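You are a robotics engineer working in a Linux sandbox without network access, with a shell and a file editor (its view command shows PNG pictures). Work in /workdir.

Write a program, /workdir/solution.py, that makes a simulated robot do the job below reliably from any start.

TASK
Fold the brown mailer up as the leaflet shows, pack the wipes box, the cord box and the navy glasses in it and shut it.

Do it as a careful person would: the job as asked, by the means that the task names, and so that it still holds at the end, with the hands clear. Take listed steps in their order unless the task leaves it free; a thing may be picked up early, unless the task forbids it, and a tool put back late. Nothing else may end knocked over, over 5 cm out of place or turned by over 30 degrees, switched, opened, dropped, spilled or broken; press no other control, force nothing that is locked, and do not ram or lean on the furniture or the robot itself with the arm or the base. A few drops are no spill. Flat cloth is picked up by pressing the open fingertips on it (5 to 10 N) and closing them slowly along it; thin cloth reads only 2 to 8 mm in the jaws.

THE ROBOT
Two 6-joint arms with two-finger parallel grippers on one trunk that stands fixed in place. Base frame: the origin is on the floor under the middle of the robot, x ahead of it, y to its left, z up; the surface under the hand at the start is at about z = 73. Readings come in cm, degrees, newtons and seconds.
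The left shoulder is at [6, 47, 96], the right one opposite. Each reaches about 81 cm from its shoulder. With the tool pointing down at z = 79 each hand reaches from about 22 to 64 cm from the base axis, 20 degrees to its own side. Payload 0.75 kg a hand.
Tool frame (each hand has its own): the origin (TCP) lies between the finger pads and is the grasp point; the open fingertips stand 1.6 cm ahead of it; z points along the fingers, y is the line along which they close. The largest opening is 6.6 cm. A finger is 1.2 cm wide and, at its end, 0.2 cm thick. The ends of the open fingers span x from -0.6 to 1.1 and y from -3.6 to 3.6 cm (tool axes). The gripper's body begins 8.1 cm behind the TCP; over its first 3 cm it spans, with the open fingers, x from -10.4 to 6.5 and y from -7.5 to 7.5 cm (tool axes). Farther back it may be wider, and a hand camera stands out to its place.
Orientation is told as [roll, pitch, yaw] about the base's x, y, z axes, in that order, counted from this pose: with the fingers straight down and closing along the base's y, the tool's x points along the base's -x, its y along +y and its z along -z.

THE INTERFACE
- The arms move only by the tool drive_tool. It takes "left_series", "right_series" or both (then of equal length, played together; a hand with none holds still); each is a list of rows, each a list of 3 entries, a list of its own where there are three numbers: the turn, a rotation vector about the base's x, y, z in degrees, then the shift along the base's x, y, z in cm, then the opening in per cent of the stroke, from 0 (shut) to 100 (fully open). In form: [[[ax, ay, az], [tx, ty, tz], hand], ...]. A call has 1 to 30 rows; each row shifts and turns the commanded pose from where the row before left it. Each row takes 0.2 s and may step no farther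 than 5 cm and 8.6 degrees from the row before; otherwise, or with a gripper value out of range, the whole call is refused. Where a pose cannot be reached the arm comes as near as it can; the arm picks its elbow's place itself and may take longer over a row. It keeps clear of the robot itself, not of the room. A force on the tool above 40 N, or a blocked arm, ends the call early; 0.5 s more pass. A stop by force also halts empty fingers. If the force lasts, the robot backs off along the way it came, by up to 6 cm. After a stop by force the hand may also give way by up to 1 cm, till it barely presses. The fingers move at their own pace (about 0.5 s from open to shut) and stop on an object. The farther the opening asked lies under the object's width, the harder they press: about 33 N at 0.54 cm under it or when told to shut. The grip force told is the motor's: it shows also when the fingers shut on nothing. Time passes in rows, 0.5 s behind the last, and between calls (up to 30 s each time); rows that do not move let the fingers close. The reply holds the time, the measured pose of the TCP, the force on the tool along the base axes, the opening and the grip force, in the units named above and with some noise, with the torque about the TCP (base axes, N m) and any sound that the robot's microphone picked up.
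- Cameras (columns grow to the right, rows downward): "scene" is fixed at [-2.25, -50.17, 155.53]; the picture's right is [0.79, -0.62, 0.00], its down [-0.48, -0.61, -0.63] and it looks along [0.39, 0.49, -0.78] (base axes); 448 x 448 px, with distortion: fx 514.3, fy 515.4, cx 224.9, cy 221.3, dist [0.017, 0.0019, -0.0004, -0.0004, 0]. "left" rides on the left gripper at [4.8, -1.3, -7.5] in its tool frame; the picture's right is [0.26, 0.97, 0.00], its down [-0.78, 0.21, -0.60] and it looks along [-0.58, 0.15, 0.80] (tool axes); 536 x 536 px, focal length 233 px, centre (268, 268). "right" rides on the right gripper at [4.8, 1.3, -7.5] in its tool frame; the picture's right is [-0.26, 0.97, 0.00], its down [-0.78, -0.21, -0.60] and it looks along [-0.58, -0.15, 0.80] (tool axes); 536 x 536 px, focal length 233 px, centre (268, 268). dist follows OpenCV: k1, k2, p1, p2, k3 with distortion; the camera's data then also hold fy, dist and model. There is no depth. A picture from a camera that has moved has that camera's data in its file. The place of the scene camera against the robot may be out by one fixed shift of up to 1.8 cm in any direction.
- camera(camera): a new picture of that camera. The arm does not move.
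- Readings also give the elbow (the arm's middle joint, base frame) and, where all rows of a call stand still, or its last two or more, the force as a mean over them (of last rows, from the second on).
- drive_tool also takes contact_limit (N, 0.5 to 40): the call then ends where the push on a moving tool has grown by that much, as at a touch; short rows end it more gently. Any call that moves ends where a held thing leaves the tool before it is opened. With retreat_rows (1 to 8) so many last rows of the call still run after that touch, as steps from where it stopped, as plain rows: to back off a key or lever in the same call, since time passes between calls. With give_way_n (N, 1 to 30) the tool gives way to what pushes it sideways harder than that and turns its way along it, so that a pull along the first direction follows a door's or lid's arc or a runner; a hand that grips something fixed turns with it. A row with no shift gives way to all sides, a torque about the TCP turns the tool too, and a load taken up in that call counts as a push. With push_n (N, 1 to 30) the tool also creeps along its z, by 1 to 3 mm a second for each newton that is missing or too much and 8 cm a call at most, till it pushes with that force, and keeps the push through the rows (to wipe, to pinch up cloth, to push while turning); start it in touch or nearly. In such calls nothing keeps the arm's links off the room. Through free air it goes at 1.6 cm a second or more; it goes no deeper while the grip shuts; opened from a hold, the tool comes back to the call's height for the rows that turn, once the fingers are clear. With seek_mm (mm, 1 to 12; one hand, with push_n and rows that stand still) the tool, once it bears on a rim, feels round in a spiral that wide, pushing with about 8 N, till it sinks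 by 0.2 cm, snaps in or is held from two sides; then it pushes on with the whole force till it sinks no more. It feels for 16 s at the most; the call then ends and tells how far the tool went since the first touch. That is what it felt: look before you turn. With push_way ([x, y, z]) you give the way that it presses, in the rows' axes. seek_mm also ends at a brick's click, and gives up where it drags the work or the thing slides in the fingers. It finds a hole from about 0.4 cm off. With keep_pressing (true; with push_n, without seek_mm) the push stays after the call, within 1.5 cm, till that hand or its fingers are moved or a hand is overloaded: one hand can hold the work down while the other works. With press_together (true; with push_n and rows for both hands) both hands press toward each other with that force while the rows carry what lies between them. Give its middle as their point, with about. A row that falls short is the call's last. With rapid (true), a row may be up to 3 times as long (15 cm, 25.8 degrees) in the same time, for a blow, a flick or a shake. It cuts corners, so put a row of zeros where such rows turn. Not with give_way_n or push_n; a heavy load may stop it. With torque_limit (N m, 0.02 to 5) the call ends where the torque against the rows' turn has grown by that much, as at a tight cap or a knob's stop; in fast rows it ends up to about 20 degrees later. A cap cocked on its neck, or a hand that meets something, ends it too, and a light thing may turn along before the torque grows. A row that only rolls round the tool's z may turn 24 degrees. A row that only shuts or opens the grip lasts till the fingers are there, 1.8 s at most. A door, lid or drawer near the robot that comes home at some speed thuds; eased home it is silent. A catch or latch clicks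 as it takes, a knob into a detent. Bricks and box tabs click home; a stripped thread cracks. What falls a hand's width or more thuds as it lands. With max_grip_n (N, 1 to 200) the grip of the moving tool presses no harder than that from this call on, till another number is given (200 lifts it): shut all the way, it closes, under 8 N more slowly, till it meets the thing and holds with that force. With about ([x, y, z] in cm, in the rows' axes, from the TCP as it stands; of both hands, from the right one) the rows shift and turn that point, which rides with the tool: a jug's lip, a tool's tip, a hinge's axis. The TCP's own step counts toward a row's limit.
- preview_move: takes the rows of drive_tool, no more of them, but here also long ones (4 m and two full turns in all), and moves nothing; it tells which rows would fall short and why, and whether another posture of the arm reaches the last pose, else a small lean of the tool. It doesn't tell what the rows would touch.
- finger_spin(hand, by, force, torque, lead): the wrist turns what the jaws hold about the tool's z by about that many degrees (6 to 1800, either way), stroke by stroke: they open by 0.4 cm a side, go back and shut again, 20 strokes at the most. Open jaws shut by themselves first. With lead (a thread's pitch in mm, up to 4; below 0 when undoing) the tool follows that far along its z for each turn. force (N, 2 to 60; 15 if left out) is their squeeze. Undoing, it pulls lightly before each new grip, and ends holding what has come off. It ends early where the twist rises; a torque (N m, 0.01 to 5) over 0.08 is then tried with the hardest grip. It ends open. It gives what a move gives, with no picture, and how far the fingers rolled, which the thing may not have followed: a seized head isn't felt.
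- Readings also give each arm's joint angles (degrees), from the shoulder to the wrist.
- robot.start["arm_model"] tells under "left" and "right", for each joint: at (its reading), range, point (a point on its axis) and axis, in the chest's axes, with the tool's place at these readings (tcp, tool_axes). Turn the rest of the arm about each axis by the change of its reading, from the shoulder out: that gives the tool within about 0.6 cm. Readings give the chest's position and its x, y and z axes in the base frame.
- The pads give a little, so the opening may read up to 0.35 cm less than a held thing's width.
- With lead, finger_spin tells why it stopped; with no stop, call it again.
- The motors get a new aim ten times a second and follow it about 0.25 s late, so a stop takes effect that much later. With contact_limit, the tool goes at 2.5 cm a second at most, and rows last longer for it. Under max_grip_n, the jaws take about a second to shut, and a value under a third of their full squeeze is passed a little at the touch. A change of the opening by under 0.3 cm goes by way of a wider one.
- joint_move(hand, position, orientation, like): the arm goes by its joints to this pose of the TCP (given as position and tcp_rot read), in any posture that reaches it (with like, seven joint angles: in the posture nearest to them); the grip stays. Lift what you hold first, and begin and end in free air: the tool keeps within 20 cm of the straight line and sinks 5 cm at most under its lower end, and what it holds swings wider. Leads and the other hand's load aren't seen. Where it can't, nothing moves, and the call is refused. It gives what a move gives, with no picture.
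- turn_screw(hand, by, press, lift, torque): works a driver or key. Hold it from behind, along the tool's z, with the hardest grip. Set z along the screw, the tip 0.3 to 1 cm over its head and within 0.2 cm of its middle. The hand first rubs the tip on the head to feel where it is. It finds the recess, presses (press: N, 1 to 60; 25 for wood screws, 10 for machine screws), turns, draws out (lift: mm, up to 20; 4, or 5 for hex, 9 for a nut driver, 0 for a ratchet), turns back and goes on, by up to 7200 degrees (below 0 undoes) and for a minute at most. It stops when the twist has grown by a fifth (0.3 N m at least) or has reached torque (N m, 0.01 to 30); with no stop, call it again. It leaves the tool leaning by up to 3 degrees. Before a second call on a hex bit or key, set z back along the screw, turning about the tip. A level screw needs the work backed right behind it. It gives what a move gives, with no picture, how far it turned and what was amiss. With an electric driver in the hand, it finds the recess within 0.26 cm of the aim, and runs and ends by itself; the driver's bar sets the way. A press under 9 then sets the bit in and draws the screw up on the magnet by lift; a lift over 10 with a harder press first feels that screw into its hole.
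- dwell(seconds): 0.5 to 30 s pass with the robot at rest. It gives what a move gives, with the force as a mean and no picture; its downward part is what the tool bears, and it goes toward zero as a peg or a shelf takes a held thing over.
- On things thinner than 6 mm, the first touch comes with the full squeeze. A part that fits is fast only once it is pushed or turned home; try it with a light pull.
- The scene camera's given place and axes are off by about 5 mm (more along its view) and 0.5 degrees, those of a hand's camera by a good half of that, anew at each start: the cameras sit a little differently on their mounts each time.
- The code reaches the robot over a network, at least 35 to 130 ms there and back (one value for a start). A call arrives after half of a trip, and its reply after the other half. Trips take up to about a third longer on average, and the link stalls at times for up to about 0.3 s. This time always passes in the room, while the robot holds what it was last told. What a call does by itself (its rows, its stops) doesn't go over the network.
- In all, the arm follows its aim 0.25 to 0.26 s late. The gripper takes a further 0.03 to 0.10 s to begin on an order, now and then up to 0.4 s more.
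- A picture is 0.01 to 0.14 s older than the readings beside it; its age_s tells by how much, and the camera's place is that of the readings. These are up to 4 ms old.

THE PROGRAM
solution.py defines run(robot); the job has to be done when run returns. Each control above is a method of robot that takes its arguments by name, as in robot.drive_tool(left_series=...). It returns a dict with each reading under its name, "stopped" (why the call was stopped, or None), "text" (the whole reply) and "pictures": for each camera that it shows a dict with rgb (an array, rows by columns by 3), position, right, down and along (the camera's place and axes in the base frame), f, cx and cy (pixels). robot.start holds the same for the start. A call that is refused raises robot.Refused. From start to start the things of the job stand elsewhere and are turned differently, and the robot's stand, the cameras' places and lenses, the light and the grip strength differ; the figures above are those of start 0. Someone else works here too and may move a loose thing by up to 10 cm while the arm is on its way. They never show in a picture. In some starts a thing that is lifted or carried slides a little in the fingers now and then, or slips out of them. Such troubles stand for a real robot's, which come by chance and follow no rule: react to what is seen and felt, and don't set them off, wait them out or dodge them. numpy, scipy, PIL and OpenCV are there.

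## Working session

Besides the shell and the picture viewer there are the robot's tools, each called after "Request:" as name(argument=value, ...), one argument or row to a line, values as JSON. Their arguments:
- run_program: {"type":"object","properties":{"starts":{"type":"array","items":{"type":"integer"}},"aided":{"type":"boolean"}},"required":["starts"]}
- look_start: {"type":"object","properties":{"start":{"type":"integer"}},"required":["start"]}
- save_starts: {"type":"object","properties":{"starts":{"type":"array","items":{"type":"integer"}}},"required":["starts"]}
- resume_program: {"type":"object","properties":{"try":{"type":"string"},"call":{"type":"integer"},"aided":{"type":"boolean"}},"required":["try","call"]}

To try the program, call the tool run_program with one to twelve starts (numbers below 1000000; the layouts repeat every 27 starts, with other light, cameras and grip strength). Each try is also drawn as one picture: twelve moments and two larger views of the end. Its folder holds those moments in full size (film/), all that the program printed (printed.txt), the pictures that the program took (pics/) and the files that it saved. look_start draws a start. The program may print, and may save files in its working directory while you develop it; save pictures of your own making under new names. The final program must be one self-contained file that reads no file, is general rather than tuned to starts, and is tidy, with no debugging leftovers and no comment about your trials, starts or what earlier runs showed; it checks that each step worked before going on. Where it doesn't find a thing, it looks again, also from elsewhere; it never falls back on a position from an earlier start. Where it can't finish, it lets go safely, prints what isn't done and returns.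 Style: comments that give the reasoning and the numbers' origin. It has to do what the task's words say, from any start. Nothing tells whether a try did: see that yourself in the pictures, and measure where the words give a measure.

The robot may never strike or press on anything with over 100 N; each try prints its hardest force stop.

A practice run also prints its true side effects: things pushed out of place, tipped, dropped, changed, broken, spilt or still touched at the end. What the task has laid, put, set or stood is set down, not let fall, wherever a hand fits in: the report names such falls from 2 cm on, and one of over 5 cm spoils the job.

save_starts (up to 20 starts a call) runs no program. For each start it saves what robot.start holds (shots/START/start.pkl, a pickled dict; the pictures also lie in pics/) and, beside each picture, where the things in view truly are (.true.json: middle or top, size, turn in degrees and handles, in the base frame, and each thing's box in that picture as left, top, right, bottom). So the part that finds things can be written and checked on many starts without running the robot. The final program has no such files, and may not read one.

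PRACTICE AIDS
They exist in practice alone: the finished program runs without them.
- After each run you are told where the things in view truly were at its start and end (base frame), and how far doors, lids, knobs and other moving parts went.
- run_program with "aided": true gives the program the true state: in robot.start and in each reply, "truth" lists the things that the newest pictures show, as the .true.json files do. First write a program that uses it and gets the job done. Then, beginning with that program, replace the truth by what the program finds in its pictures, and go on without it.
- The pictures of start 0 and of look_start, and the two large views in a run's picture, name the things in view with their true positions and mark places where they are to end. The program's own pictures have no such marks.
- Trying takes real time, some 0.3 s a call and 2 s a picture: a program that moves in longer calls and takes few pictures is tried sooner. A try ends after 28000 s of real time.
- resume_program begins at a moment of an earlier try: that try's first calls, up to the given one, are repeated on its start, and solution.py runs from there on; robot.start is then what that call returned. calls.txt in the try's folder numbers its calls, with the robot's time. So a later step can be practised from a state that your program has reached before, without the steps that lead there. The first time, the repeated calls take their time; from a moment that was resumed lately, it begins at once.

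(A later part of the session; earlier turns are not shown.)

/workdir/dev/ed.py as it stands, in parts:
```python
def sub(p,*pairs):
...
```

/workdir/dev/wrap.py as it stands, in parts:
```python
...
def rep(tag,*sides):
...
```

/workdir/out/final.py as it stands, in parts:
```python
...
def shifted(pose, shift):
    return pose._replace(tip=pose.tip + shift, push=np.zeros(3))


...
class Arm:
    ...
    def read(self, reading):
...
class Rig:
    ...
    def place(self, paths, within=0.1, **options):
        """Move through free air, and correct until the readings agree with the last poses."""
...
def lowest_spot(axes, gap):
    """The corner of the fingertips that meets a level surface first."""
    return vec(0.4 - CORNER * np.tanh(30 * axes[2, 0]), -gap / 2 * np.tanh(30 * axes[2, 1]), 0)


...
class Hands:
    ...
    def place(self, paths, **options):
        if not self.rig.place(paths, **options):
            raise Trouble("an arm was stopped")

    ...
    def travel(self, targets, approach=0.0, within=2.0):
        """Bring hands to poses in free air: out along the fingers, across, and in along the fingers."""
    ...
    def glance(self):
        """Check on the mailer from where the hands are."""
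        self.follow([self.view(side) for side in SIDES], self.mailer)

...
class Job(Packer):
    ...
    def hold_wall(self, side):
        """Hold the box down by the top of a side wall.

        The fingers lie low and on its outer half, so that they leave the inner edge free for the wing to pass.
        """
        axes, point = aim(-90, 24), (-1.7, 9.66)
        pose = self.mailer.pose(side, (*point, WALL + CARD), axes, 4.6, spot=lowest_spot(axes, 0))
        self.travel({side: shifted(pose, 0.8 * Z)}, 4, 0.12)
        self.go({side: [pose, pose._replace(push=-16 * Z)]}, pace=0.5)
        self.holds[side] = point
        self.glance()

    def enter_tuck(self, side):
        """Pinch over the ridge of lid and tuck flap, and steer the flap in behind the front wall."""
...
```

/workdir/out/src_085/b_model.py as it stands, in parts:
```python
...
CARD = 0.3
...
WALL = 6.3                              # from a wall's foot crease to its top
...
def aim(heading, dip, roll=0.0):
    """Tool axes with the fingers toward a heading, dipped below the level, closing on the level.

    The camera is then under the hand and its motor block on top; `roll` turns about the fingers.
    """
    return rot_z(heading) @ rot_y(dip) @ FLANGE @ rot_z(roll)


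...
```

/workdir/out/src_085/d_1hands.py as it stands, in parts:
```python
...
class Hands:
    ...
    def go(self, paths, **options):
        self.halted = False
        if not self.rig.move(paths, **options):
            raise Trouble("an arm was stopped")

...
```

```bash
cd /workdir; python3 - <<'E'
exec(open('/workdir/dev/ed.py').read())
sub('d_4', '''        axes, point = aim(-90, 24), (-1.7, 9.66)
        pose = self.mailer.pose(side, (*point, WALL + CARD), axes, 4.6, spot=lowest_spot(axes, 0))
        self.travel({side: shifted(pose, 0.8 * Z)}, 4, 0.12)
        self.go({side: [pose, pose._replace(push=-16 * Z)]}, pace=0.5)
        self.holds[side] = point
        rep('held', side)
        self.glance()
''', '''        arm, across = self.arms[side], self.mailer.axes[:, 1]
        axes, point = aim(-90, 24), (-1.7, 9.72)
        wanted = pose = self.mailer.pose(side, (*point, WALL + CARD), axes, 4.6, spot=lowest_spot(axes, 0))
        self.travel({side: shifted(pose, 0.8 * Z)}, 4, 0.12)
        # The joints settle by up to 0.4 cm as they take the load, and the wall allows for half of that.
        for landing in range(4):
            if landing:
                self.place({side: [shifted(arm.pose(), 0.5 * Z), shifted(pose, 0.8 * Z)]}, within=0.12, pace=0.5)
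            self.go({side: [pose, pose._replace(push=-16 * Z)]}, pace=0.5)
            rep('held', side)
            astray = (arm.pose().tip - wanted.tip) @ across
            if abs(astray) < 0.22:
                break
            pose = shifted(pose, -0.5 * astray * across)
        self.holds[side] = point
        self.glance()
''')
E
cat src/0_head.txt src/b_model.py src/d_2fold.py
```

```text
"""Fold the brown mailer as its leaflet shows, pack the wipes box, the cord box and the navy glasses, and shut it.

1. Both hands' cameras survey the flat blank. Its known outline tells where it lies, and how far the arms'
   joint readings are off.
2. What lies where the blank has to be worked on is moved aside, if it is one of the things to pack.
3. One hand holds the blank down while the other folds: front and back wall, the four ears, both side walls.
   Card springs back, so each crease is bent well beyond the angle that it is to keep.
4. The three things are laid in the tray, then the lid's flaps are folded and the lid is tucked in.

After every step a model of the hinged panels is fitted to new pictures, and the step is repeated unless the
model shows it done.
"""


# ---------------------------------------------------------------- the mailer
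# Its own axes: u toward the lid, v to the left, z up, from the middle of the base on the table.
# The outlines were measured on pictures of the flat blank.

TABLE = 73.0
CARD = 0.3
HALF_DEPTH, HALF_WIDTH = 5.15, 9.83     # the base's creases
WALL = 6.3                              # from a wall's foot crease to its top
EAR_CREASE, WING_CREASE, TUCK_CREASE = 9.48, 8.7, 21.41
SIDE_END = 22.9                         # the free edge of an inner wall

# A panel hangs on its parent by a crease that lies `at` from the middle in the direction `out`.
Panel = namedtuple("Panel", "parent out at outline")


def cut_blank():
    def box(u0, u1, v):
        return np.array([(u0, -v), (u1, -v), (u1, v), (u0, v)], float)

    panels = {
        # The base's angle is how far the lid's weight tips the whole blank backward.
        "base": Panel(None, -X, -HALF_DEPTH, box(-HALF_DEPTH, HALF_DEPTH, HALF_WIDTH)),
        "front": Panel("base", -X, HALF_DEPTH, box(-11.47, -HALF_DEPTH, EAR_CREASE)),
        "back": Panel("base", X, HALF_DEPTH, box(HALF_DEPTH, 11.45, EAR_CREASE)),
        "lid": Panel("back", X, 11.45, box(11.45, TUCK_CREASE, WING_CREASE)),
        "tuck": Panel("lid", X, TUCK_CREASE, np.array([
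            (TUCK_CREASE, -8.25), (25.3, -8.25), (26.55, -7.7), (27.08, -6.3),
            (27.08, 6.3), (26.55, 7.7), (25.3, 8.25), (TUCK_CREASE, 8.25)])),
    }
    ear = np.array([(5.45, EAR_CREASE), (11.25, EAR_CREASE), (11.12, 11.7), (9.68, 14.25), (5.45, 14.25)])
    for side in SIDES:
        for name, parent, at, outline in (
                ("back ear", "back", EAR_CREASE, ear),
                ("front ear", "front", EAR_CREASE, ear[::-1] * (-1, 1)),
                ("outer", "base", HALF_WIDTH, [(-5.28, HALF_WIDTH), (5.28, HALF_WIDTH), (5.28, 16.12), (-5.28, 16.12)]),
                ("top", ("outer", side), 16.12, [(-4.85, 16.12), (4.85, 16.12), (4.85, 16.82), (-4.85, 16.82)]),
                ("inner", ("top", side), 16.82, [(-4.85, 16.82), (4.85, 16.82), (4.58, SIDE_END), (-4.58, SIDE_END)]),
                ("wing", "lid", WING_CREASE, [(11.7, WING_CREASE), (20.8, WING_CREASE), (18.83, 14.07),
                                              (15.95, 14.07), (13.9, 12.67), (12.35, 10.85)])):
            panels[name, side] = Panel(parent, Y * side, at, (np.array(outline) * (1, side))[::side])
    return panels


PANELS = cut_blank()
SLABS = {name: np.array([(*corner, z) for corner in panel.outline for z in (0, CARD)]) for name, panel in PANELS.items()}


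@cache
def borders(name):
    """The outward normal of each edge of a panel, and the edge's distance from the origin."""
    outline = PANELS[name].outline
    edges = np.roll(outline, -1, 0) - outline
    normals = edges[:, ::-1] * (1, -1) / np.linalg.norm(edges, axis=1)[:, None]
    return normals, (outline * normals).sum(1, keepdims=True)


def beyond(name, points):
    """How far points of the flat blank lie outside a panel; below zero within it."""
    normals, distances = borders(name)
    return (normals @ points[:, :2].T - distances).max(0)


def strip(side):
    """The three panels that are rolled into a side wall."""
    return ("outer", side), ("top", side), ("inner", side)


class Mailer:
    """Where the mailer lies, and how far each crease is folded."""

    def __init__(self, x, y, yaw, angles=None):
        self.centre, self.yaw, self.axes = vec(x, y, TABLE), yaw, rot_z(yaw)
        self.angles = {**dict.fromkeys(PANELS, 0.0), **(angles or {})}

    def folded(self, angles):
        return Mailer(*self.centre[:2], self.yaw, {**self.angles, **angles})

    def toward(self, x, y, share):
        """The mailer a share of the way to lying square at a place."""
        return Mailer(*(self.centre[:2] * (1 - share) + vec(x, y) * share), self.yaw * (1 - share), self.angles)

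    @cached_property
    def frames(self):
        """For each panel, the turn and shift that take it from the flat blank to its place."""
        frames = {}
        for name, panel in PANELS.items():
            angle = self.angles[name]
            fold = rot_y(-angle * panel.out[0]) if panel.out[0] else rot_x(angle * panel.out[1])
            pivot = panel.out * panel.at + Z * CARD / 2
            axes, origin = frames.get(panel.parent, (self.axes, self.centre))
            frames[name] = axes @ fold, origin + axes @ (pivot - fold @ pivot)
        return frames

    def point(self, panel, u, v, z=CARD / 2):
        """Where a point of the flat blank now is, in the mailer's own axes."""
        axes, origin = self.frames[panel]
        return (axes @ vec(u, v, z) + origin - self.centre) @ self.axes

    def corners(self):
        """For each panel, the corners of both its faces."""
        return [SLABS[name] @ axes.T + origin for name, (axes, origin) in self.frames.items()]

    def distance(self, points):
        """How near the nearest of the points comes to the card."""
        nearest = np.inf
        for name, (axes, origin) in self.frames.items():
            flat = (points - origin) @ axes
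            nearest = min(nearest, np.hypot(np.maximum(beyond(name, flat), 0), flat[:, 2] - CARD / 2).min())
        return nearest - CARD / 2

    def pose(self, side, point, axes, gap=0.0, push=(0, 0, 0), spot=(0, 0, 0)):
        """A hand's pose from the mailer's axes, given for the left hand and mirrored for the right.

        `spot` is the part of the hand that is to be at the point, from between the fingertips.
        """
        mirror = np.diag([1.0, side, 1.0])
        frame = self.axes @ mirror
        return Pose(self.centre + frame @ (vec(*point) - axes @ vec(*spot)), frame @ axes @ mirror,
                    gap, frame @ vec(*push))

    def on(self, side, panel, point, axes, gap=0.0, push=(0, 0, 0)):
        """The same for a hand that rides on a panel: point and axes are those on the flat blank."""
        fold = self.axes.T @ self.frames[panel][0]
        return self.pose(side, self.point(panel, *point), fold @ axes, gap, push)


def aim(heading, dip, roll=0.0):
    """Tool axes with the fingers toward a heading, dipped below the level, closing on the level.

    The camera is then under the hand and its motor block on top; `roll` turns about the fingers.
    """
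    return rot_z(heading) @ rot_y(dip) @ FLANGE @ rot_z(roll)


# ---------------------------------------------------------------- the things to pack

# Size, height of what shows from above, and place in the tray: the boxes side by side, the glasses across them.
Thing = namedtuple("Thing", "name size top berth")
WIPES = Thing("wipes box", (7.5, 5.0, 1.6), 1.6, (0.3, -3.1, CARD))
CORD = Thing("cord box", (7.0, 4.5, 1.6), 1.6, (0.3, 3.1, CARD))
GLASSES = Thing("navy glasses", (13.7, 4.7, 2.7), 2.05, (0.4, 0.0, CARD + 1.6))
THINGS = (WIPES, CORD, GLASSES)
Place = namedtuple("Place", "foot yaw")


# ---------------------------------------------------------------- folding the tray
# A crease keeps 0.55 of what it was bent beyond 9 degrees, so a panel that is to stand by itself
# has to be folded nearly flat. One hand holds the blank down while the other works.

# The lid's end is within a low hand's reach with the base at NEAR; from FAR on the hands get
# between the front wall and the robot's deck.
NEAR, FAR = 31.3, 38.5
# A side wall rolls over only if front and back wall stand at 85 to 91 degrees: if they lean out, their
# ears are too high; if they lean in, there is no room between them.
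UPRIGHT = 88.5
YIELD = 8       # rows of 0.2 s for which a crease is kept bent


def below(angle, stages):
    """The stages of a fold that lie beyond the angle which the panel already has."""
    return [stage for stage in stages if stage[0] > angle]


class Folder(Hands):
    def prise(self, side, crease, edge, inward, axes, angle, force):
        """Lift an edge that lies flat on the table, by the friction of a fingertip pushed against it.

        The hand turns half as far as the panel, or the edge would roll off the fingertip.
        """
        def at(point, push=(0, 0, 0), lift=0.0):
            fold, half = (Mailer(0, 0, 0, {crease: lift * share}) for share in (1, 0.5))
            return self.mailer.pose(side, fold.point(crease, *point), half.frames[crease][0] @ axes, STROKE,
                                    fold.frames[crease][0] @ push, (CORNER, STROKE / 2, 0))

        start = vec(*edge, 0) - inward * 0.5
        self.travel({side: at(start + Z)}, 4, 0.12)
        self.go({side: [at(start), at(start, -3 * Z)]}, pace=0.4)
        rep('touch', side)
        edge = vec(*edge, (self.arms[side].pose().tip - at(start).tip)[2])
        # The fingertip sticks on the table at first. Eased slowly, it slides to the edge before it rises.
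        easing = [at(edge, force * inward + up * Z) for up in np.linspace(-8, 2.5, 12)]
        rising = [at(edge, force * inward + 2.5 * Z, lift) for lift in (*np.arange(0.5, 4, 0.5), *np.linspace(5, angle, 6))]
        self.work({side: easing + rising}, pace=0.4)
        rep('up', side)
        self.go({side: [at(edge, lift=angle), at(edge - 2 * inward, lift=angle)]}, pace=1.0, free=True)

    def lift_lid(self, side, attempt):
        """Crease the lid a little by its wing's far edge, so that the tuck flap stays off the table."""
        self.hold_down(-side, (10, -1))
        self.prise(side, "lid", (20.4, 9.9), rot_z(22) @ -X, rot_z(22) @ rot_y(5) @ aim(-90, 68), 44, 11 + attempt)
        self.look({"lid": 12})

    def peg(self, side, back, depth=2.0):
        """The shut fingers behind the side edge of the tuck flap, with the back wall at an angle."""
        bent = self.mailer.folded({"back": back})
        axes = aim(np.interp(back, (25, 60), (-72, -85)), np.interp(back, (0, 15, 100, 130), (42, 27, 27, 35)))
        pose = bent.pose(side, bent.point("lid", 23.2, 8.1, -1.2), axes, spot=(0, 0, -2.0))
        return shifted(pose, Z * max(0.0, TABLE + 1.15 - pose.tip[2]) + unit(pose.axes[:, 2] * (1, 1, 0)) * (depth - 2.0))

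    def raise_back(self, side, attempt):
        """Lift the lid from beneath, till the back wall keeps a slant."""
        self.hold_down(-side, (-1.5, 3))
        angle = self.mailer.angles["back"]
        beside = self.peg(side, angle - 2, depth=-0.5)
        self.travel({side: shifted(beside, 0.6 * Z)}, 3, 0.4)
        self.place({side: beside}, within=0.12)
        self.go({side: [self.peg(side, angle + more, depth=2.4) for more in (-2, 6, 15)]}, pace=0.7)
        rep('peg15', side)
        self.go({side: [self.peg(side, a, depth=2.4) for a in (30, 45, 60, 72, 84 + 6 * attempt)]}, pace=1.5)
        rep('peg', side)
        self.go({side: [*(self.peg(side, a) for a in (72, 60, 45, 27)), self.peg(side, 27, depth=-2)]}, pace=2.0, free=True)
        self.look({"back": 26, "lid": 18})

    def tip_blank(self, side, attempt):
        """Crease the front wall by holding it down and pulling all the rest up by the tuck flap.

        The wall is too short and stiff to be prised up by friction.
        """
        def round_tuck(back, lid, gap=5.5, front=0.0):
            heading, roll = (np.interp(back + lid, (40, 90), row) for row in ((-70, -90), (-35, 0)))
            point = self.mailer.folded({"back": back, "lid": lid}).point("lid", 23.5, 5.7, -gap / 7)
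            return self.mailer.pose(side, point + 2 * HALF_DEPTH * (rot_y(-front) @ X - X), aim(heading, 24, roll), gap)

        self.hold_down(-side, (-7.0, 0.5))
        back, lid = self.mailer.angles["back"], self.mailer.angles["lid"]
        self.travel({side: round_tuck(back, lid)}, 6, 0.3)
        # Only with the lid upright can the arm lay its pads flat on the flap.
        self.go({side: [round_tuck(45, 20), round_tuck(66, 24)]}, pace=1.5)
        self.go({side: round_tuck(66, 24, 0.0)}, rest=3, max_grip_n=200)
        rep('pinched', side)
        self.work({side: [round_tuck(66, 24, 0.0, front) for front in (15, 30, 46 + 4 * attempt)]}, pace=1.0)
        rep('tipped', *SIDES)
        self.go({side: round_tuck(66, 24, 0.0, 15)}, pace=1.5)
        last = round_tuck(back + 15, lid, front=14)
        self.go({side: [round_tuck(66, 24, front=15)] * 3 + [last, backed(last, 6)]}, pace=1.5, free=True)
        rep('off')
        # The blank stays tipped while the wall is held, so it is let down slowly.
        self.go({-side: shifted(self.arms[-side].goal, 1.5 * Z)}, pace=0.15)
        self.mailer = self.mailer.folded({"front": 14})
        self.travel({side: self.lookout(side)})
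        self.hold_down(-side, (2.8, 1.5))
        self.look({"front": 14, "back": back})

    def flatten(self, side, press, angle):
        """Press a wall nearly flat, and give the crease time to yield.

        At 148 degrees the ears' roots bear on the base, and it takes some 30 N at the wall's top to bend the ears
        back. The push is raised by what the reading leaves below the 40 N that stop the robot.
        """
        arm, force = self.arms[side], 10.0
        self.work({side: [press(141, force), press(angle, force)]}, pace=0.4, rest=2)
        for _ in range(5):
            rep(f'flat {force:.0f}', side)
            if self.halted or (arm.pose().tip - press(angle).tip)[2] < 0.25:
                break
            force = min(force + 0.6 * (36 - np.linalg.norm(arm.force)), 30)
            self.work({side: press(angle, force)}, rest=2)
        self.work({side: press(angle, force)}, rest=YIELD)
        rep('flat', side)

    def raise_front(self, side, attempt):
        """Hook a fingertip behind the front wall's edge and fold it over."""
        def hook(angle, force=0.0, clear=0.0):
            radius, depth = (WALL, np.interp(angle, (25, 90), (room, 1.2))) if angle < 105 else (5.8 - 0.2 * attempt, 0)
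            edge = self.mailer.folded({"front": angle}).point("front", -HALF_DEPTH - radius, 5.5, 0)
            push = unit((1, 0, np.interp(angle, (20, 90, 135, 160), (0.4, 0, -1.5, -2.5))))
            return self.mailer.pose(side, edge - clear * X, rot_y(-4 - 0.15 * min(angle, 135)) @ aim(-90, 75, 180),
                                    STROKE, force * push, (-CORNER, STROKE / 2 + 0.1, -depth))

        self.hold_down(-side, (2.8, 1.5))
        start = self.mailer.angles["front"]
        room = min(1.2, WALL * sin(start) - 0.3)
        self.travel({side: hook(start, clear=0.8)}, 4, 0.12)
        self.go({side: [hook(*stage) for stage in ((start, 5 + attempt), *below(start, ((35, 7), (50, 6))))]}, pace=0.5)
        self.work({side: [hook(*stage) for stage in below(start, ((65, 5), (80, 4), (95, 4), (115, 4), (135, 5)))]}, pace=0.8)
        rep('135', side)
        self.flatten(side, hook, 163)
        last = hook(70, clear=0.8)
        self.go({side: [hook(135), hook(110), hook(85), last, backed(last, 3)]}, pace=1.0, free=True)
        self.look({"front": 92, ("front ear", LEFT): -42, ("front ear", RIGHT): -42})

    def hold_strip(self, side):
        """Hold a side's strip with spread fingers, which keeps the blank from turning.

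        Until then the lid's weight tips the blank back by 26 degrees, which draws the strip's near edge in by 1.5 cm.
        """
        self.hold_down(side, (0.6, 17.5), aim(-90, 45), 6.2)

    def crease_back(self, side, attempt):
        """Swing the lid forward as far as the back wall follows it."""
        self.hold_strip(-side)
        angle = self.mailer.angles["back"] - 5
        self.travel({side: self.peg(side, angle, depth=-2)}, 3, 0.2)
        self.work({side: [self.peg(side, a) for a in np.linspace(angle, 140 + 2 * attempt, 9)]}, pace=1.5)
        rep('140', *SIDES)
        self.go({side: [*(self.peg(side, a) for a in (130, 115, 100, 85, 70)), self.peg(side, 68, depth=-4)]},
                pace=2.5, free=True)
        self.look({"back": 65, "lid": 10})

    def press_back(self, side, attempt):
        """Press the back wall down, and bend the lid back, out of the way of the front wall and of the side walls."""
        def press(angle, force=0.0, clear=0.0):
            v, heading, dip, roll = (np.interp(angle, (75, 100, 120, 141, 155), row) for row in (
                (7.6, 6.8, 5.5, 5.5, 5.5), (-110, -114, -122, -135, -135), (32, 38, 48, 58, 75), (0, 0, -6, -12, -12)))
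            point = self.mailer.folded({"back": angle}).point("back", 11.2, v, -0.25) + clear * X
            return self.mailer.pose(side, point, aim(heading, dip, roll),
                                    push=force * unit((-1, 0, np.interp(angle, (90, 135), (0, -2.5)))))

        def behind_lid(lid, depth=2.0, clear=0.0):
            point = self.mailer.folded({"lid": lid}).point("lid", 23.4, 8.1, 1.5 + clear)
            return self.mailer.pose(-side, point, aim(-94, 27), spot=(0, 0, -depth))

        self.hold_strip(-side)
        start, lid = self.mailer.angles["back"], min(self.mailer.angles["lid"], 13)
        self.travel({side: press(min(start, 75), clear=1.8)}, 7, 0.3)
        self.work({side: [press(75, 1, 0.8), press(100, 2), press(120, 3), press(135, 5), press(141, 10)]}, pace=0.8)
        rep('141', side)
        if lid > -6:
            self.mailer = self.mailer.folded({"back": 141, "lid": lid})
            self.travel({-side: behind_lid(lid, -1, 0.8)}, 5, 0.5)
            self.work({-side: [behind_lid(lid, 2, 0.8), *(behind_lid(angle) for angle in (-15, -35, -52 - 3 * attempt))],
                       side: [press(141, force) for force in (10, 14, 16, 18)]}, pace=1.2)
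            rep('-52', *SIDES)
            self.go({-side: [behind_lid(-35), behind_lid(-12, 2, 0.8), behind_lid(-12, -3, 0.8)], side: press(143, 13)}, pace=1.5)
            self.mailer = self.mailer.folded({"back": 146, "lid": -19, ("back ear", LEFT): -20, ("back ear", RIGHT): -20})
            self.hold_strip(-side)
        self.flatten(side, press, 162)
        self.go({side: [press(135, 3), press(120, 1), press(100), press(78, clear=1.2)]}, pace=1.0, free=True)
        self.look({"back": 91, "lid": -19, ("back ear", LEFT): -40, ("back ear", RIGHT): -40})

    def hold_base(self, side):
        """Hold the base with the hand leaning out over the side wall, clear of the lid."""
        self.hold_down(side, (-0.3, 3.2), rot_x(-22) @ aim(0, 78, 180))

    def fold_ear(self, side, wall, attempt):
        """Sweep an ear round with the shut fingertips, flat against its wall. Low down, the push leaves the wall standing."""
        def sweep(angle, radius, force=0.0):
            heading, dip, roll, height = (np.interp(angle, (-45, -10, 25, 90, 140), row) for row in rows)
            behind, ahead = (self.mailer.folded({(ear, LEFT): angle}).point(
                (ear, LEFT), end * (HALF_DEPTH + height), EAR_CREASE + radius, z) for z in (-0.4, 0.6))
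            return self.mailer.pose(side, behind, aim(heading, dip, roll), push=force * (ahead - behind))

        if wall == "back":      # the hand has to pass under the lid's wing
            rows = (-108, -106, -90, -75, -64), (45, 46, 47, 43, 39), (5, -20, -35, -85, -90), (3, 2.6, 1.7, 1.6, 1.6)
        else:
            rows = (-92, -92, -92, -92, -106), [48] * 5, [-128] * 5, [1.6] * 5
        ear, end = wall + " ear", PANELS[wall].out[0]
        self.hold_base(-side)
        start = self.mailer.angles[ear, side]
        self.travel({side: shifted(sweep(min(start, 30) - 5, 3.8), 2.1 * end * self.mailer.axes[:, 0])}, 6, 0.3)
        self.work({side: [*(sweep(angle, 3.7, 3.5) for angle in np.linspace(min(start, 30) + 15, 90, 6)),
                          sweep(115, 3.4, 3), sweep(140, 3.2, 3), sweep(164, 3.2, 2.5 + attempt)]}, pace=0.6, rest=YIELD)
        rep('160', side)
        self.go({side: [sweep(130, 3.2), sweep(95, 3.2), sweep(60, 3.2)]}, pace=1.0, free=True)
        self.look({(ear, side): 90, wall: self.mailer.angles[wall] - 6})

    def right_wall(self, side, wall, attempt):
        """Take a wall by its ear and set it upright; the friction in its crease keeps it there."""
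        def on_ear(angle, gap):
            lean = rot_y(end * (90 - angle))
            return self.mailer.pose(side, end * HALF_DEPTH * X + lean @ vec(-2.9 * end, EAR_CREASE - 0.1, 3.2),
                                    lean @ aim(0, 81 - 7 * end, 180), gap)

        end, arm = PANELS[wall].out[0], self.arms[side]
        self.hold_base(-side)
        start = self.mailer.angles[wall]
        self.travel({side: on_ear(start, 3.0)}, 6, 0.2)
        self.go({side: arm.pose()._replace(gap=0.0)}, rest=2, max_grip_n=200)
        rep('gripped', side)
        # The turn is counted from where the fingers have closed.
        off = arm.pose().tip - on_ear(start, 0.0).tip
        goal = shifted(on_ear(UPRIGHT, 0.0), off)
        self.place({side: goal}, within=0.08, pace=0.2, turn_pace=2)
        rep('pushed', side)
        self.go({side: arm.goal._replace(gap=2.5)}, rest=2)
        self.go({side: backed(arm.goal, 5)}, free=True)
        self.look({wall: UPRIGHT})

    def lift_side(self, side, attempt):
        """Crease a side's inner wall a little, so that a finger fits under it."""
        self.hold_base(-side)
        self.prise(side, ("inner", LEFT), (-2.3, SIDE_END), -Y, rot_x(-10) @ aim(0, 84), 52, 8 + attempt)
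        self.look({("inner", side): 14})

    def raise_side(self, side, attempt):
        """Scoop a side's strip up with one finger, and crease its outer wall and its top."""
        def under(angles, push=(0, 0), radius=0.6, clear=0.0, lean=42):
            bent = self.mailer.folded(dict(zip(strip(LEFT), angles)))
            return self.mailer.pose(side, bent.point(("inner", LEFT), -0.5, 16.82 + radius, -clear),
                                    rot_x(-lean) @ aim(0, 90), STROKE, (0, *push), (0, STROKE / 2, 0))

        self.hold_base(-side)
        outward = side * self.mailer.axes[:, 1]
        lifted = np.clip(sum(self.mailer.angles[name] for name in strip(side)) - 3, 8, 11.5)
        first, last = under((0, 0, lifted), radius=5.6, clear=0.6, lean=30), under((40, 38, 14), clear=0.6)
        self.travel({side: shifted(first, 1.5 * outward + Z)}, 4, 0.3)
        self.place({side: shifted(first, 1.5 * outward)}, within=0.2)
        self.go({side: [first, under((8, 0, 14), (0, 1), 4.2, 1.1, 38), under((20, 0, 20), (-0.5, 2), 2.8, 1.1),
                        under((42, 3, 20), (-1, 1), 2.8), under((64, 5, 24), (-1, 0), 2.8)]}, pace=1.0)
        rep('64', side)
        # Friction would buckle the strip if the fingertip slid along it. So the finger lets go, and takes it anew.
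        self.go({side: [under((42, 3, 18), radius=2.8), under((22, 0, 14), radius=2.5, lean=52), under((20, 0, 14), lean=54),
                        *(under((angle, 4, 14), (-1, 0), lean=50) for angle in (40, 64, 88))]}, pace=1.0)
        rep('88', side)
        # The finger's back irons the narrow top down; its tip would only bend the softer inner crease.
        self.work({side: [under((93, 35, 22), (-4, -4), lean=54), under((92, 65, 26), (-3, -9), lean=48),
                          under((92, 95, 28), (0, -12 - attempt), lean=30)]}, pace=0.3, turn_pace=4, rest=YIELD)
        rep('65', side)
        self.go({side: [under((85, 55, 16), lean=34), under((62, 42, 14)), last, shifted(last, 6 * outward + Z)]},
                pace=2.0, free=True)
        self.look(dict(zip(strip(side), (40, 40, 15))))

    def astride(self, side, inside, outside, height, force=0.0, lean=0.0, dip=72.0):
        """One fingertip on either side of a side wall, each given by its v."""
        gap = (outside - inside) / cos(lean)
        return self.mailer.pose(side, (0.4 - 0.25 * height, inside, height), rot_x(-lean) @ aim(0, dip, 180),
                                gap, -force * Z, (0, gap / 2, 0))

    def roll_side(self, side, attempt):
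        """Roll the inner wall down over the ears with one finger, while the other backs the outer wall.

        The fingers then pinch the wall low down and slide downward, which draws the tab into its slot.
        """
        def behind(angles, clear=0.0):
            _, v, z = self.mailer.folded(dict(zip(strip(LEFT), angles))).point(("inner", LEFT), 0, 18.5, -clear)
            return self.astride(side, v, v + 3.8, z, lean=14, dip=82)

        def backing(angle, height):
            v = HALF_WIDTH + WALL * cos(angle) + CARD
            return self.astride(side, v - 5.3, v, height, 0, 17, 82)

        def pinching(height, force=0.0, gap=0.7):
            return self.astride(side, EAR_CREASE - gap / 2, EAR_CREASE + gap / 2, height, force)

        self.hold_base(-side)
        foot, top, inner = (self.mailer.angles[name] for name in strip(side))
        if top + inner < 85:
            self.travel({side: behind((foot, top, inner), 3.5)}, 0, 0.15)
            self.go({side: [behind((max(foot, 55), top, inner), 0.6), behind((max(foot, 65), top + 5, inner)),
                            behind((86, top + 15, inner + 5))]}, pace=0.7)
            rep('86', side)
            self.work({side: self.astride(side, 7.3, 11.1, 6.8, 4, 8)}, pace=0.4)
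        else:
            # A strip that has sprung back is stood up by its outer wall first, or it would come down on the ears.
            self.travel({side: backing(foot - 8, 9.5)}, 3, 0.15)
            self.go({side: [backing(foot - 8, 6.8), backing(68, 7.0), backing(90, 7.0)]}, pace=0.6)
            rep('86', side)
            self.work({side: self.astride(side, 6.9, 10.4, 5.7, 3, 12)}, pace=0.4)
            rep('over', side)
        self.work({side: self.astride(side, 7.2, 10.9, 5.3, 4, 4)}, pace=0.4)
        rep('5.5', side)
        self.work({side: [self.astride(side, 7.1, 10.8, 4.3, 2), self.astride(side, 7.1, 10.7, 1.3, 1)]}, pace=0.6)
        rep('1.3', side)
        clicks = self.rig.clicks
        for _ in range(3):
            self.work({side: pinching(2.0)._replace(push=self.mailer.axes @ vec(0, 6 * side, 2))}, pace=0.15, rest=3)
            rep('pinched', side)
            self.work({side: [pinching(2.0, 12), pinching(0.6, 12)]}, pace=0.3, rest=1)
            rep('slid', side)
            self.work({side: [pinching(0.7, 5), pinching(0.7, 2, 2.2)]}, rest=2)
            rep('eased', side)
            if self.rig.clicks > clicks:
                break
            self.work({side: pinching(2.0, 0, 2.2)}, pace=0.5)
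        self.work({side: pinching(0.9, 0, 3.4)}, rest=2)
        self.go({side: pinching(8, 0, 3.4)}, free=True)
        self.look({**dict(zip(strip(side), (90, 82, 98))), ("front ear", side): 89, ("back ear", side): 89})

    def seat_side(self, side, attempt):
        """Press on the top of a rolled side wall, so that its tab goes right home."""
        self.hold_base(-side)
        v = 9.3 - 0.1 * attempt
        self.travel({side: self.astride(side, v, v, 8)}, 2, 0.1)
        self.work({side: [self.astride(side, v, v, 6.8, force) for force in (0, 14 + 3 * attempt)]}, pace=0.4, rest=2)
        rep('top', side)
        self.go({side: [self.astride(side, v, v, z) for z in (6.8, 8.5)]}, free=True)
        # The tab clicks as it goes home, at times already while the wall is rolled.
        if self.rig.clicks > len(self.seated) or attempt >= 2:
            self.seated.add(side)
        self.look(dict.fromkeys((*strip(side), ("front ear", side), ("back ear", side)), 90))

    def make_side(self, side):
        outer, top, inner = strip(side)

        def rolled(_=None):
            angles = self.mailer.angles
            return angles[outer] > 84 and angles[top] + angles[inner] > 160

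        for wall in ("front", "back"):
            self.until(lambda _: self.seated or abs(self.mailer.angles[wall] - UPRIGHT) < 2.6, self.right_wall, side, wall)
        self.until(lambda angles: 2 * angles[outer] + angles[top] + angles[inner] > 5, self.lift_side, side)
        self.until(lambda angles: angles[outer] > 25, self.raise_side, side)
        for _ in range(2):
            self.until(rolled, self.roll_side, side)
            self.until(lambda _: side in self.seated or not rolled(), self.seat_side, side)
            if rolled():
                return
            self.seated.discard(side)
        raise Trouble(f"the {NAME[side]} side wall does not stay rolled")

    def fold_tray(self, y, hand):
        """Steps 2 to 5 of the leaflet: front and back wall up, ears in, side walls up and rolled."""
        self.seated = set()
        if self.mailer.angles["back"] < 14:
            self.spot = NEAR, y
            self.until(lambda angles: angles["lid"] + 1.5 * angles["back"] > 7, self.lift_lid, hand)
            self.until(lambda angles: angles["back"] > 14, self.raise_back, hand)
        self.spot = FAR, y
        hand = LEFT if y >= 0 else RIGHT
        self.until(lambda angles: angles["front"] > 6.5, self.tip_blank, hand)
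        self.until(lambda angles: angles["front"] > 74 and angles["front ear", hand] < -15, self.raise_front, hand)
        self.until(lambda angles: angles["back"] > 52, self.crease_back, hand)
        self.until(lambda angles: angles["back"] > 78 and angles["lid"] < -6, self.press_back, hand)
        for side, wall in itertools.product((-hand, hand), ("back", "front")):
            self.until(lambda angles: angles[wall + " ear", side] > 62, self.fold_ear, side, wall)
        for side in (hand, -hand):
            self.make_side(side)
```

```bash
cd /workdir; cat src/d_3pack.py; cat build
```

```text
# ---------------------------------------------------------------- packing

GRIP = 8        # newtons: ample for 40 g, and gentle on the glasses and the cartons
SEARCH = [(54, -22), (54, -37), (34, -38), (34, -23), (54, 20), (50, 33), (34, 24), (60, 8), (60, -8), (44, -52)]
OPEN_TRAY = {**dict.fromkeys(PANELS, 90), "base": 0, "lid": -19, "tuck": 0, ("wing", LEFT): 0, ("wing", RIGHT): 0}
Grip = namedtuple("Grip", "side point axes")


def gripping(grip, place, gap=0.0):
    """The hand's pose for a grip on a thing at a place."""
    return Pose(place.foot + rot_z(place.yaw) @ grip.point, rot_z(place.yaw) @ grip.axes, gap)


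def at_height(pose, height):
    return shifted(pose, (TABLE + height - pose.tip[2]) * Z)


class Packer(Folder):
    def __init__(self, robot):
        super().__init__(robot)
        self.ground = None
        self.places = {}    # where each thing that is still to be packed was last seen
        self.source = None  # the pose in which the last thing was gripped

    def withdraw(self):
        """Before letting go, put back what a hand still carries."""
        for side, arm in self.arms.items():
            if side in self.rig.loads and arm.opening > 1:
                way = self.route(side, at_height(arm.goal, 9.5), at_height(self.source, 9.5))
                self.rig.move({side: [*way, self.source]}, pace=1.5)
        super().withdraw()

    def nearer_hand(self, point):
        return LEFT if point[1] > self.mailer.centre[1] else RIGHT

    def overlook(self, point):
        """A picture of the table round a point: from above, or aslant where the hand cannot get over it."""
        side = self.nearer_hand(point)
        for aside in range(0, 30, 4):
            y = point[1] + side * aside
            farthest = shoulder(side)[0] + np.sqrt(54 ** 2 - min(abs(y - shoulder(side)[1]), 47) ** 2)
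            pose = Pose(vec(np.clip(point[0], 30, farthest), y, TABLE + 17), aim(90 * side, 90), STROKE)
            if aside or point[0] > farthest + 8:
                pose = watching(side, vec(np.clip(point[0] - 8, 24, farthest - 3), y + 5 * side, TABLE + 25), vec(*point[:2], TABLE))
            sight = np.linspace(pose.tip, vec(*point[:2], TABLE), 12)[:-4]
            if min(self.clearance(side, pose), self.mailer.distance(sight), self.arms[side].slack(pose)) > 2.5:
                break
        self.travel({side: pose})
        return self.view(side)

    def find(self, thing):
        """Look for a thing where it lay last, then wherever a part of it shows, then all over the table."""
        points, followed = ([self.places[thing].foot] if thing in self.places else []) + SEARCH, []
        while points:
            whole, place = spot_thing(self.overlook(points.pop(0)), thing)
            if whole:
                self.places[thing] = place
                DEV_THING(thing, place)
                return place
            if place and len(followed) < 8 and all(np.linalg.norm(place.foot - foot) > 3 for foot in followed):
                followed.append(place.foot)
                points.insert(0, place.foot)
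        raise Trouble(f"the {thing.name} was not found")

    def ease(self, grip, place, mailer):
        """How much room the joints and the hand have in a grip on a thing at a place; under 0.7 is too little."""
        pose, arm = gripping(grip, place, STROKE), self.arms[grip.side]
        # Within 4 degrees of its ends, the arm no longer settles where it is sent.
        room = min(arm.slack(pose), arm.slack(shifted(pose, 9 * Z))) - 3.3
        if room < 0.7:
            return room
        hand = np.vstack([hand_points(grip.side, shifted(pose, up * Z)) for up in (0, 7)])
        return min(room, mailer.distance(hand), deck_distance(hand), 3)

    def best_grip(self, thing, place, mailer):
        """How to take a thing beside the mailer, if it can be: a box across its width, the glasses across one rim."""
        if thing is GLASSES:
            holds, points = [aim(0, 90, 0), aim(0, 90, 180)], [vec(-3.2, 0, 0.9), vec(3.2, 0, 0.9)]
        else:
            holds, points = [aim(heading, 70, roll) for heading in (0, 180) for roll in (0, 180)], [vec(0, 0, 0.55)]

        def merit(grip):
            pose = gripping(grip, place, STROKE)
            # The leaflet stands behind the work, from x = 59 on, and leans back by half its height.
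            ahead = ((hand_points(grip.side, pose) - TABLE * Z) @ vec(1, 0, -0.5)).max() - 57
            tips = self.ground.cover([finger[:8] for finger in hand_parts(grip.side, pose)[:2]])
            return (self.ease(grip, place, mailer) - abs(self.arms[grip.side].joints_for(pose)[5]) / 200
                    + grip.side * place.foot[1] / 20 - max(ahead, 0) / 3 - (grown(tips, 2) & self.ground.clutter).sum() / 20)

        grips = itertools.starmap(Grip, itertools.product(SIDES, points, holds))
        return max((grip for grip in grips if self.ease(grip, place, mailer) > 0.7), key=merit, default=None)

    def pick(self, thing, place, grip, height, attempt):
        """Grip a thing, with two last looks on the way down, and lift it off the table."""
        side = grip.side
        self.travel({side: shifted(gripping(grip, place, STROKE), 7 * Z)}, 0, 0.3)
        for last in (False, True):
            whole, seen = spot_thing(self.view(side), thing)
            rep(f'hover {whole} {seen and (seen.foot - place.foot)[:2]}')
            there = seen and np.linalg.norm(seen.foot - place.foot) < 2.5
            if not there and (whole or attempt % 2 == 0):
                self.places[thing] = seen or place
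                raise Trouble(f"the {thing.name} is no longer where it was")
            if whole and (not last or np.linalg.norm(seen.foot - place.foot) > 0.5):
                place = Place(seen.foot, place.yaw + wrap(seen.yaw - place.yaw, 180))
            DEV_THING(thing, place)
            pose = gripping(grip, place, STROKE)
            self.place({side: at_height(pose, thing.size[2] + 1.2)}, within=0.2)
        self.place({side: pose}, pace=1.0, within=0.25)
        self.go({side: pose._replace(gap=0.0)}, rest=5, max_grip_n=GRIP)
        rep('grip', side)
        if abs(self.arms[side].opening - thing.size[1] + 0.2) > 0.6:
            raise Trouble(f"the {thing.name} was missed")
        load = skin([corners_of(thing, place)])
        self.rig.loads[side] = (load - pose.tip) @ pose.axes
        # An end that lies under the robot's deck is drawn out first.
        self.source = shifted(pose._replace(gap=0.0), max(0.0, DECK + 1.5 - load[:, 0].min()) * X)
        self.go({side: [shifted(self.arms[side].goal, Z), shifted(self.source, Z), shifted(self.source, height * Z)]}, pace=1.5)

    def put(self, side, pose):
        """Lower what the hand holds till it rests, and open the fingers a little."""
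        self.go({side: [shifted(pose, Z), pose._replace(push=-2 * Z)]}, pace=0.8)
        rep('set', side)
        self.rig.loads.clear()
        self.go({side: pose._replace(gap=self.arms[side].opening + 1.0)}, rest=2, max_grip_n=200)

    def on_top(self, thing, start, place):
        """The hand that slides a box from a start, and its pose with the box at a place. It leans as the reach demands."""
        side = self.nearer_hand(start.foot)
        reach = start.foot - shoulder(side)
        axes = aim(atan2(reach[1], reach[0]), np.interp(np.hypot(*reach[:2]), (52, 70, 76), (70, 50, 36)))
        return side, Pose(place.foot + thing.size[2] * Z - axes @ lowest_spot(axes, 0), axes, 2.4)

    def free_place(self, thing, places, barred, tray, care=1.0):
        """The nearest place outside the barred cells where a thing has room, and can be gripped beside the tray.

        The margins shrink with `care`, from 1 down to 0.
        """
        def claim(other):
            """A thing that is out of reach needs a lane toward the robot as well."""
            corners = corners_of(other, places[other], care)
            return corners if self.best_grip(other, places[other], tray) else np.vstack([corners, corners - 8 * care * X])

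        ground, place = self.ground, places[thing]
        grip = self.best_grip(thing, place, self.mailer)
        others = ground.cover([claim(other) for other in places if other is not thing])
        taken = ground.clutter | grown(~ground.table, 2) | others | ground.cover(self.mailer.corners())
        # What can be gripped is carried over the blank and the other things; anything else has to slide.
        in_way = (ground.clutter if grip else taken) & ~ground.cover([corners_of(thing, place, 0.5)])
        options = []
        for spin in range(-60, 61, 15) if grip else [0]:
            feet = ground.room_for(corners_of(thing, Place(0, place.yaw + spin), 0.5 + 0.7 * care), taken | barred)
            options += [(np.linalg.norm(foot - place.foot) + abs(spin) / 15, Place(foot, place.yaw + spin)) for foot in feet]
        for _, new in sorted(options, key=lambda option: option[0])[:600]:
            hold = grip or self.best_grip(thing, new, tray)
            way = np.vstack([corners_of(thing, place), corners_of(thing, new)])
            if (hold and self.ease(hold, new, tray) > 1 + 1.5 * care and not (ground.cover([way]) & in_way).any()
                    and (grip or self.mailer.distance(hand_points(*self.on_top(thing, place, new))) > 1)):
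                return new
        return None

    def move_aside(self, thing, barred, tray, attempt):
        """Take a thing to the nearest free place. A box that is too far off to grip slides under the fingertips."""
        place = self.find(thing)
        grip = self.best_grip(thing, place, self.mailer)
        new = self.free_place(thing, self.places, barred, tray, 1 - attempt / FIRMEST)
        if not new:
            raise Trouble(f"there is no room for the {thing.name}")
        rep(f'aside {new}')
        if grip:
            self.pick(thing, place, grip, 3.5, attempt)
            self.go({grip.side: shifted(gripping(grip, new), 3.5 * Z)}, pace=1.5)
            self.put(grip.side, gripping(grip, new))
        else:
            (side, first), (_, last) = (self.on_top(thing, place, there) for there in (place, new))
            load, pull = -(8 + 2 * attempt) * Z, 3 * unit(new.foot - place.foot)
            self.travel({side: shifted(first, Z)}, 4, 0.3)
            self.go({side: [first, first._replace(push=load)]}, pace=0.7)
            rep('on top', side)
            self.go({side: last._replace(push=load + pull)}, pace=0.7)
            rep('slid', side)
            self.go({side: [last._replace(push=load), shifted(last, 2 * Z)]}, pace=0.7, free=True)
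        self.places[thing] = new
        self.find(thing)

    def work_area(self, y, hand):
        """The cells which the blank and the low parts of the hands pass over, for folding at that y."""
        def patch(x, us, vs):
            return np.array([(x + u, y + v) for u in us for v in vs])

        stages = [self.mailer.toward(NEAR, y, share).corners() for share in np.linspace(0, 1, 4)]
        swept = [np.vstack(panel) for panel in zip(*stages)] + [patch(NEAR, (0, FAR - NEAR + 5.5), (-SIDE_END, SIDE_END))]
        # Fingers get under the side strips' ends, and a camera passes low beside the tuck flap.
        return grown(self.ground.cover(swept), 1) | self.ground.cover(
            [patch(FAR, (-4.5, 2), (-27.3, 27.3)), patch(NEAR, (18.5, 24), (0, 20 * hand))])

    def make_room(self, views):
        """Choose how far to the left to fold and which hand lifts the lid, and move aside what is to be packed
        if it lies there."""
        def in_way(thing, area):
            return (self.ground.cover([corners_of(thing, self.places[thing])]) & area).sum() > 2

        def tray(plan):
            return Mailer(FAR, plan[0], 0, OPEN_TRAY)

        def cost(plan):
            area = self.work_area(*plan)
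            under = self.ground.cover([np.array([(FAR + u, plan[0] + v) for u in (-4, 2) for v in (-25, 25)])])
            return (abs(plan[0] - plan[1]) / 8 + sum(in_way(thing, area) for thing in THINGS)
                    + (area & grown(self.ground.clutter, 2)).sum() / 30 + (under & ~self.ground.table).sum() / 8)

        def can_clear(plan):
            places, area = dict(self.places), self.work_area(*plan)
            for thing in THINGS:
                if in_way(thing, area):
                    places[thing] = self.free_place(thing, places, area, tray(plan))
                    if not places[thing]:
                        return False
            return True

        def needs_fetching(thing):
            return (not self.best_grip(thing, self.places[thing], tray(plan))
                    and self.free_place(thing, self.places, area, tray(plan)))

        views = views + [self.overlook(point) for point in SEARCH[:6]]
        for thing in THINGS:
            sightings = (spot_thing(view, thing) for view in views[::-1])
            self.places[thing] = next((place for whole, place in sightings if whole), None) or self.find(thing)
        self.ground = Ground(views, self.mailer, self.places)
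        # Both arms can do all steps while the mailer is within 7 cm of the middle.
        plans = sorted(((y * hand, hand) for y in range(-2, 8) for hand in SIDES), key=cost)
        plan = next((plan for plan in plans if can_clear(plan)), plans[0])
        area = self.work_area(*plan)
        rep(f'spot {plan} cost {cost(plan):.1f}')
        for thing in THINGS:
            self.until(lambda _: not in_way(thing, area), self.move_aside, thing, area, tray(plan))
        # What would be out of reach later is easier to fetch now, while the lid is not in the way.
        for thing in filter(needs_fetching, THINGS):
            self.until(lambda _: not (in_way(thing, area) or needs_fetching(thing)), self.move_aside, thing, area, tray(plan))
        return plan

    def berth(self, thing):
        return Place(self.mailer.centre + self.mailer.axes @ thing.berth, self.mailer.yaw + 90 * (thing is GLASSES))

    def laying(self, thing, grip):
        """The hand's pose that lays a thing in its berth. Leaning the hand toward the robot keeps it off the lid."""
        foot, yaw = self.berth(thing)
        if thing is not GLASSES:
            return gripping(grip, Place(foot, yaw + (0 if grip.axes[0, 2] > 0 else 180)))
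        pose = max((gripping(grip, Place(foot + 0.3 * Z, yaw + flip)) for flip in (0, 180)), key=self.arms[grip.side].slack)
        return pose._replace(axes=turn(-8 * self.mailer.axes[:, 1]) @ pose.axes)

    def carry_in(self, thing, grip):
        side, arm = grip.side, self.arms[grip.side]
        self.travel({side: shifted(at_height(self.laying(thing, grip), 9.5), -self.mailer.axes[:, 0])})
        self.glance()
        goal = self.laying(thing, grip)
        self.place({side: at_height(goal, 8.5)})
        self.put(side, goal)
        over = shifted(at_height(arm.goal, 9.5), -2 * self.mailer.axes[:, 0])
        self.go({side: [at_height(arm.goal, 8.5), over, over._replace(gap=STROKE)]}, pace=1.5, rest=2, free=True)

    def is_berthed(self, thing, place):
        """Whether a thing leaves room for the next, and for the tuck flap that comes down aslant behind the front wall."""
        berth = self.berth(thing)
        along, across, _ = abs((place.foot - berth.foot) @ self.mailer.axes)
        front = ((corners_of(thing, place) - self.mailer.centre) @ self.mailer.axes @ (1, 0, -0.25)).min()
        rep(f'berth {along:.1f} {across:.1f} {wrap(place.yaw - berth.yaw, 180):.0f} front {front:.1f}')
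        return along < 1.5 and across < 1.2 and abs(wrap(place.yaw - berth.yaw, 180)) < 12 and front > -4.8

    def lay_again(self, side, thing, place):
        """Grip a thing in the tray anew and lay it in its berth. False if the fingers do not fit beside it."""
        def taking(goal):
            return Pose(place.foot + spin @ (goal.tip - berth.foot), spin @ goal.axes, min(thing.size[1] + 1.6, STROKE))

        berth = self.berth(thing)
        spin = rot_z(wrap(place.yaw - berth.yaw, 180))
        grips = ([Grip(side, vec(x, 0, 0.9), aim(0, 90)) for x in (-3.2, 3.2)] if thing is GLASSES else
                 [Grip(side, vec(x, 0, 0.9), aim(0, 80, 180)) for x in np.linspace(-2, 2, 9)])
        # The fingers are wedges, and fit between the walls only near the middle.
        goal = min((self.laying(thing, grip) for grip in grips),
                   key=lambda pose: np.linalg.norm((pose.tip + taking(pose).tip) / 2 - self.mailer.centre))
        start = taking(goal)
        tips = start.tip + np.outer((-0.5, 0.5), start.gap * start.axes[:, 1])
        if self.arms[side].slack(start) < 2 or (abs((tips - self.mailer.centre) @ self.mailer.axes)[:, :2] > (4.0, 7.4)).any():
            return False
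        self.travel({side: at_height(start, 8.5)}, 0, 0.2)
        self.go({side: start}, pace=0.8)
        self.go({side: start._replace(gap=0.0)}, rest=5, max_grip_n=GRIP)
        rep('regrip', side)
        self.go({side: shifted(self.arms[side].goal, Z)})
        self.put(side, goal)
        self.go({side: at_height(self.arms[side].goal, 8.5)}, pace=1.5, free=True)
        return True

    def straighten(self, side, thing):
        """Check how a thing lies in the tray, and bring it to its berth if it has slid in the fingers or dropped."""
        for attempt in range(TRIES + 1):
            _, place = spot_thing(self.view(side), thing, thing.berth[2])
            DEV_THING(thing, place) if place else None
            if attempt == TRIES or (place and self.is_berthed(thing, place)):
                return
            if attempt and not (place and self.lay_again(side, thing, place)):
                return
            # With the camera on the lid's side, the whole bottom shows.
            self.travel({side: self.mailer.pose(side, (-2, 1, 11.5), aim(0, 72, 180), STROKE)})
            self.glance()

    def shows_inside(self, thing, views):
        return any(lies_inside(view, thing, self.mailer) for view in views if view.place[2] > TABLE + 16)

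    def pack(self, thing, attempt):
        side = self.nearer_hand(self.places[thing].foot)
        # After a slip the thing may have dropped into the tray.
        if not (attempt and self.shows_inside(thing, self.look())):
            place = self.find(thing)
            grip = self.best_grip(thing, place, self.mailer)
            if not grip:
                for other in self.places:
                    self.find(other)
                self.move_aside(thing, False, self.mailer, attempt)
                return
            self.pick(thing, place, grip, 7, attempt)
            self.carry_in(thing, grip)
            side = grip.side
        self.straighten(side, thing)
        if self.shows_inside(thing, [self.view(side), *self.look()]):
            del self.places[thing]
#!/usr/bin/env python3
import glob,re,ast,sys
s=open('/workdir/src/0_head.txt').read()+''.join(open(f).read() for f in sorted(glob.glob('/workdir/src/[a-y]_*.py')))
s=''.join(l for l in s.splitlines(True) if not re.match(r'\s*(rep\(|DEV)',l))
t=ast.parse(s); assert 'DEV' not in s and not re.search(r'\brep\(',s)
names=set(n.name for n in ast.walk(t) if isinstance(n,(ast.FunctionDef,ast.ClassDef)))|set(n.id for n in ast.walk(t) if isinstance(n,ast.Name))|set(a.asname or a.name for n in ast.walk(t) if isinstance(n,(ast.Import,ast.ImportFrom)) for a in n.names)|set(n.attr for n in ast.walk(t) if isinstance(n,ast.Attribute) and isinstance(n.ctx,ast.Store))
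print('once:',[n for n in names if len(re.findall(r'\b%s\b'%n,s))<2])
for f in ast.walk(t):
    if isinstance(f,ast.FunctionDef):
        st={n.id for n in ast.walk(f) if isinstance(n,ast.Name) and isinstance(n.ctx,ast.Store)}|{a.arg for a in f.args.args}
        ld={n.id for n in ast.walk(f) if isinstance(n,ast.Name) and isinstance(n.ctx,ast.Load)}
        if st-ld-{'_','self'}: print('unused',f.name,st-ld-{'_','self'})
print(len(s.splitlines()),'lines; longer than 124:',[i+1 for i,l in enumerate(s.splitlines()) if len(l)>124])
open(sys.argv[1] if sys.argv[1:] else '/workdir/solution.py','w').write(s)
```

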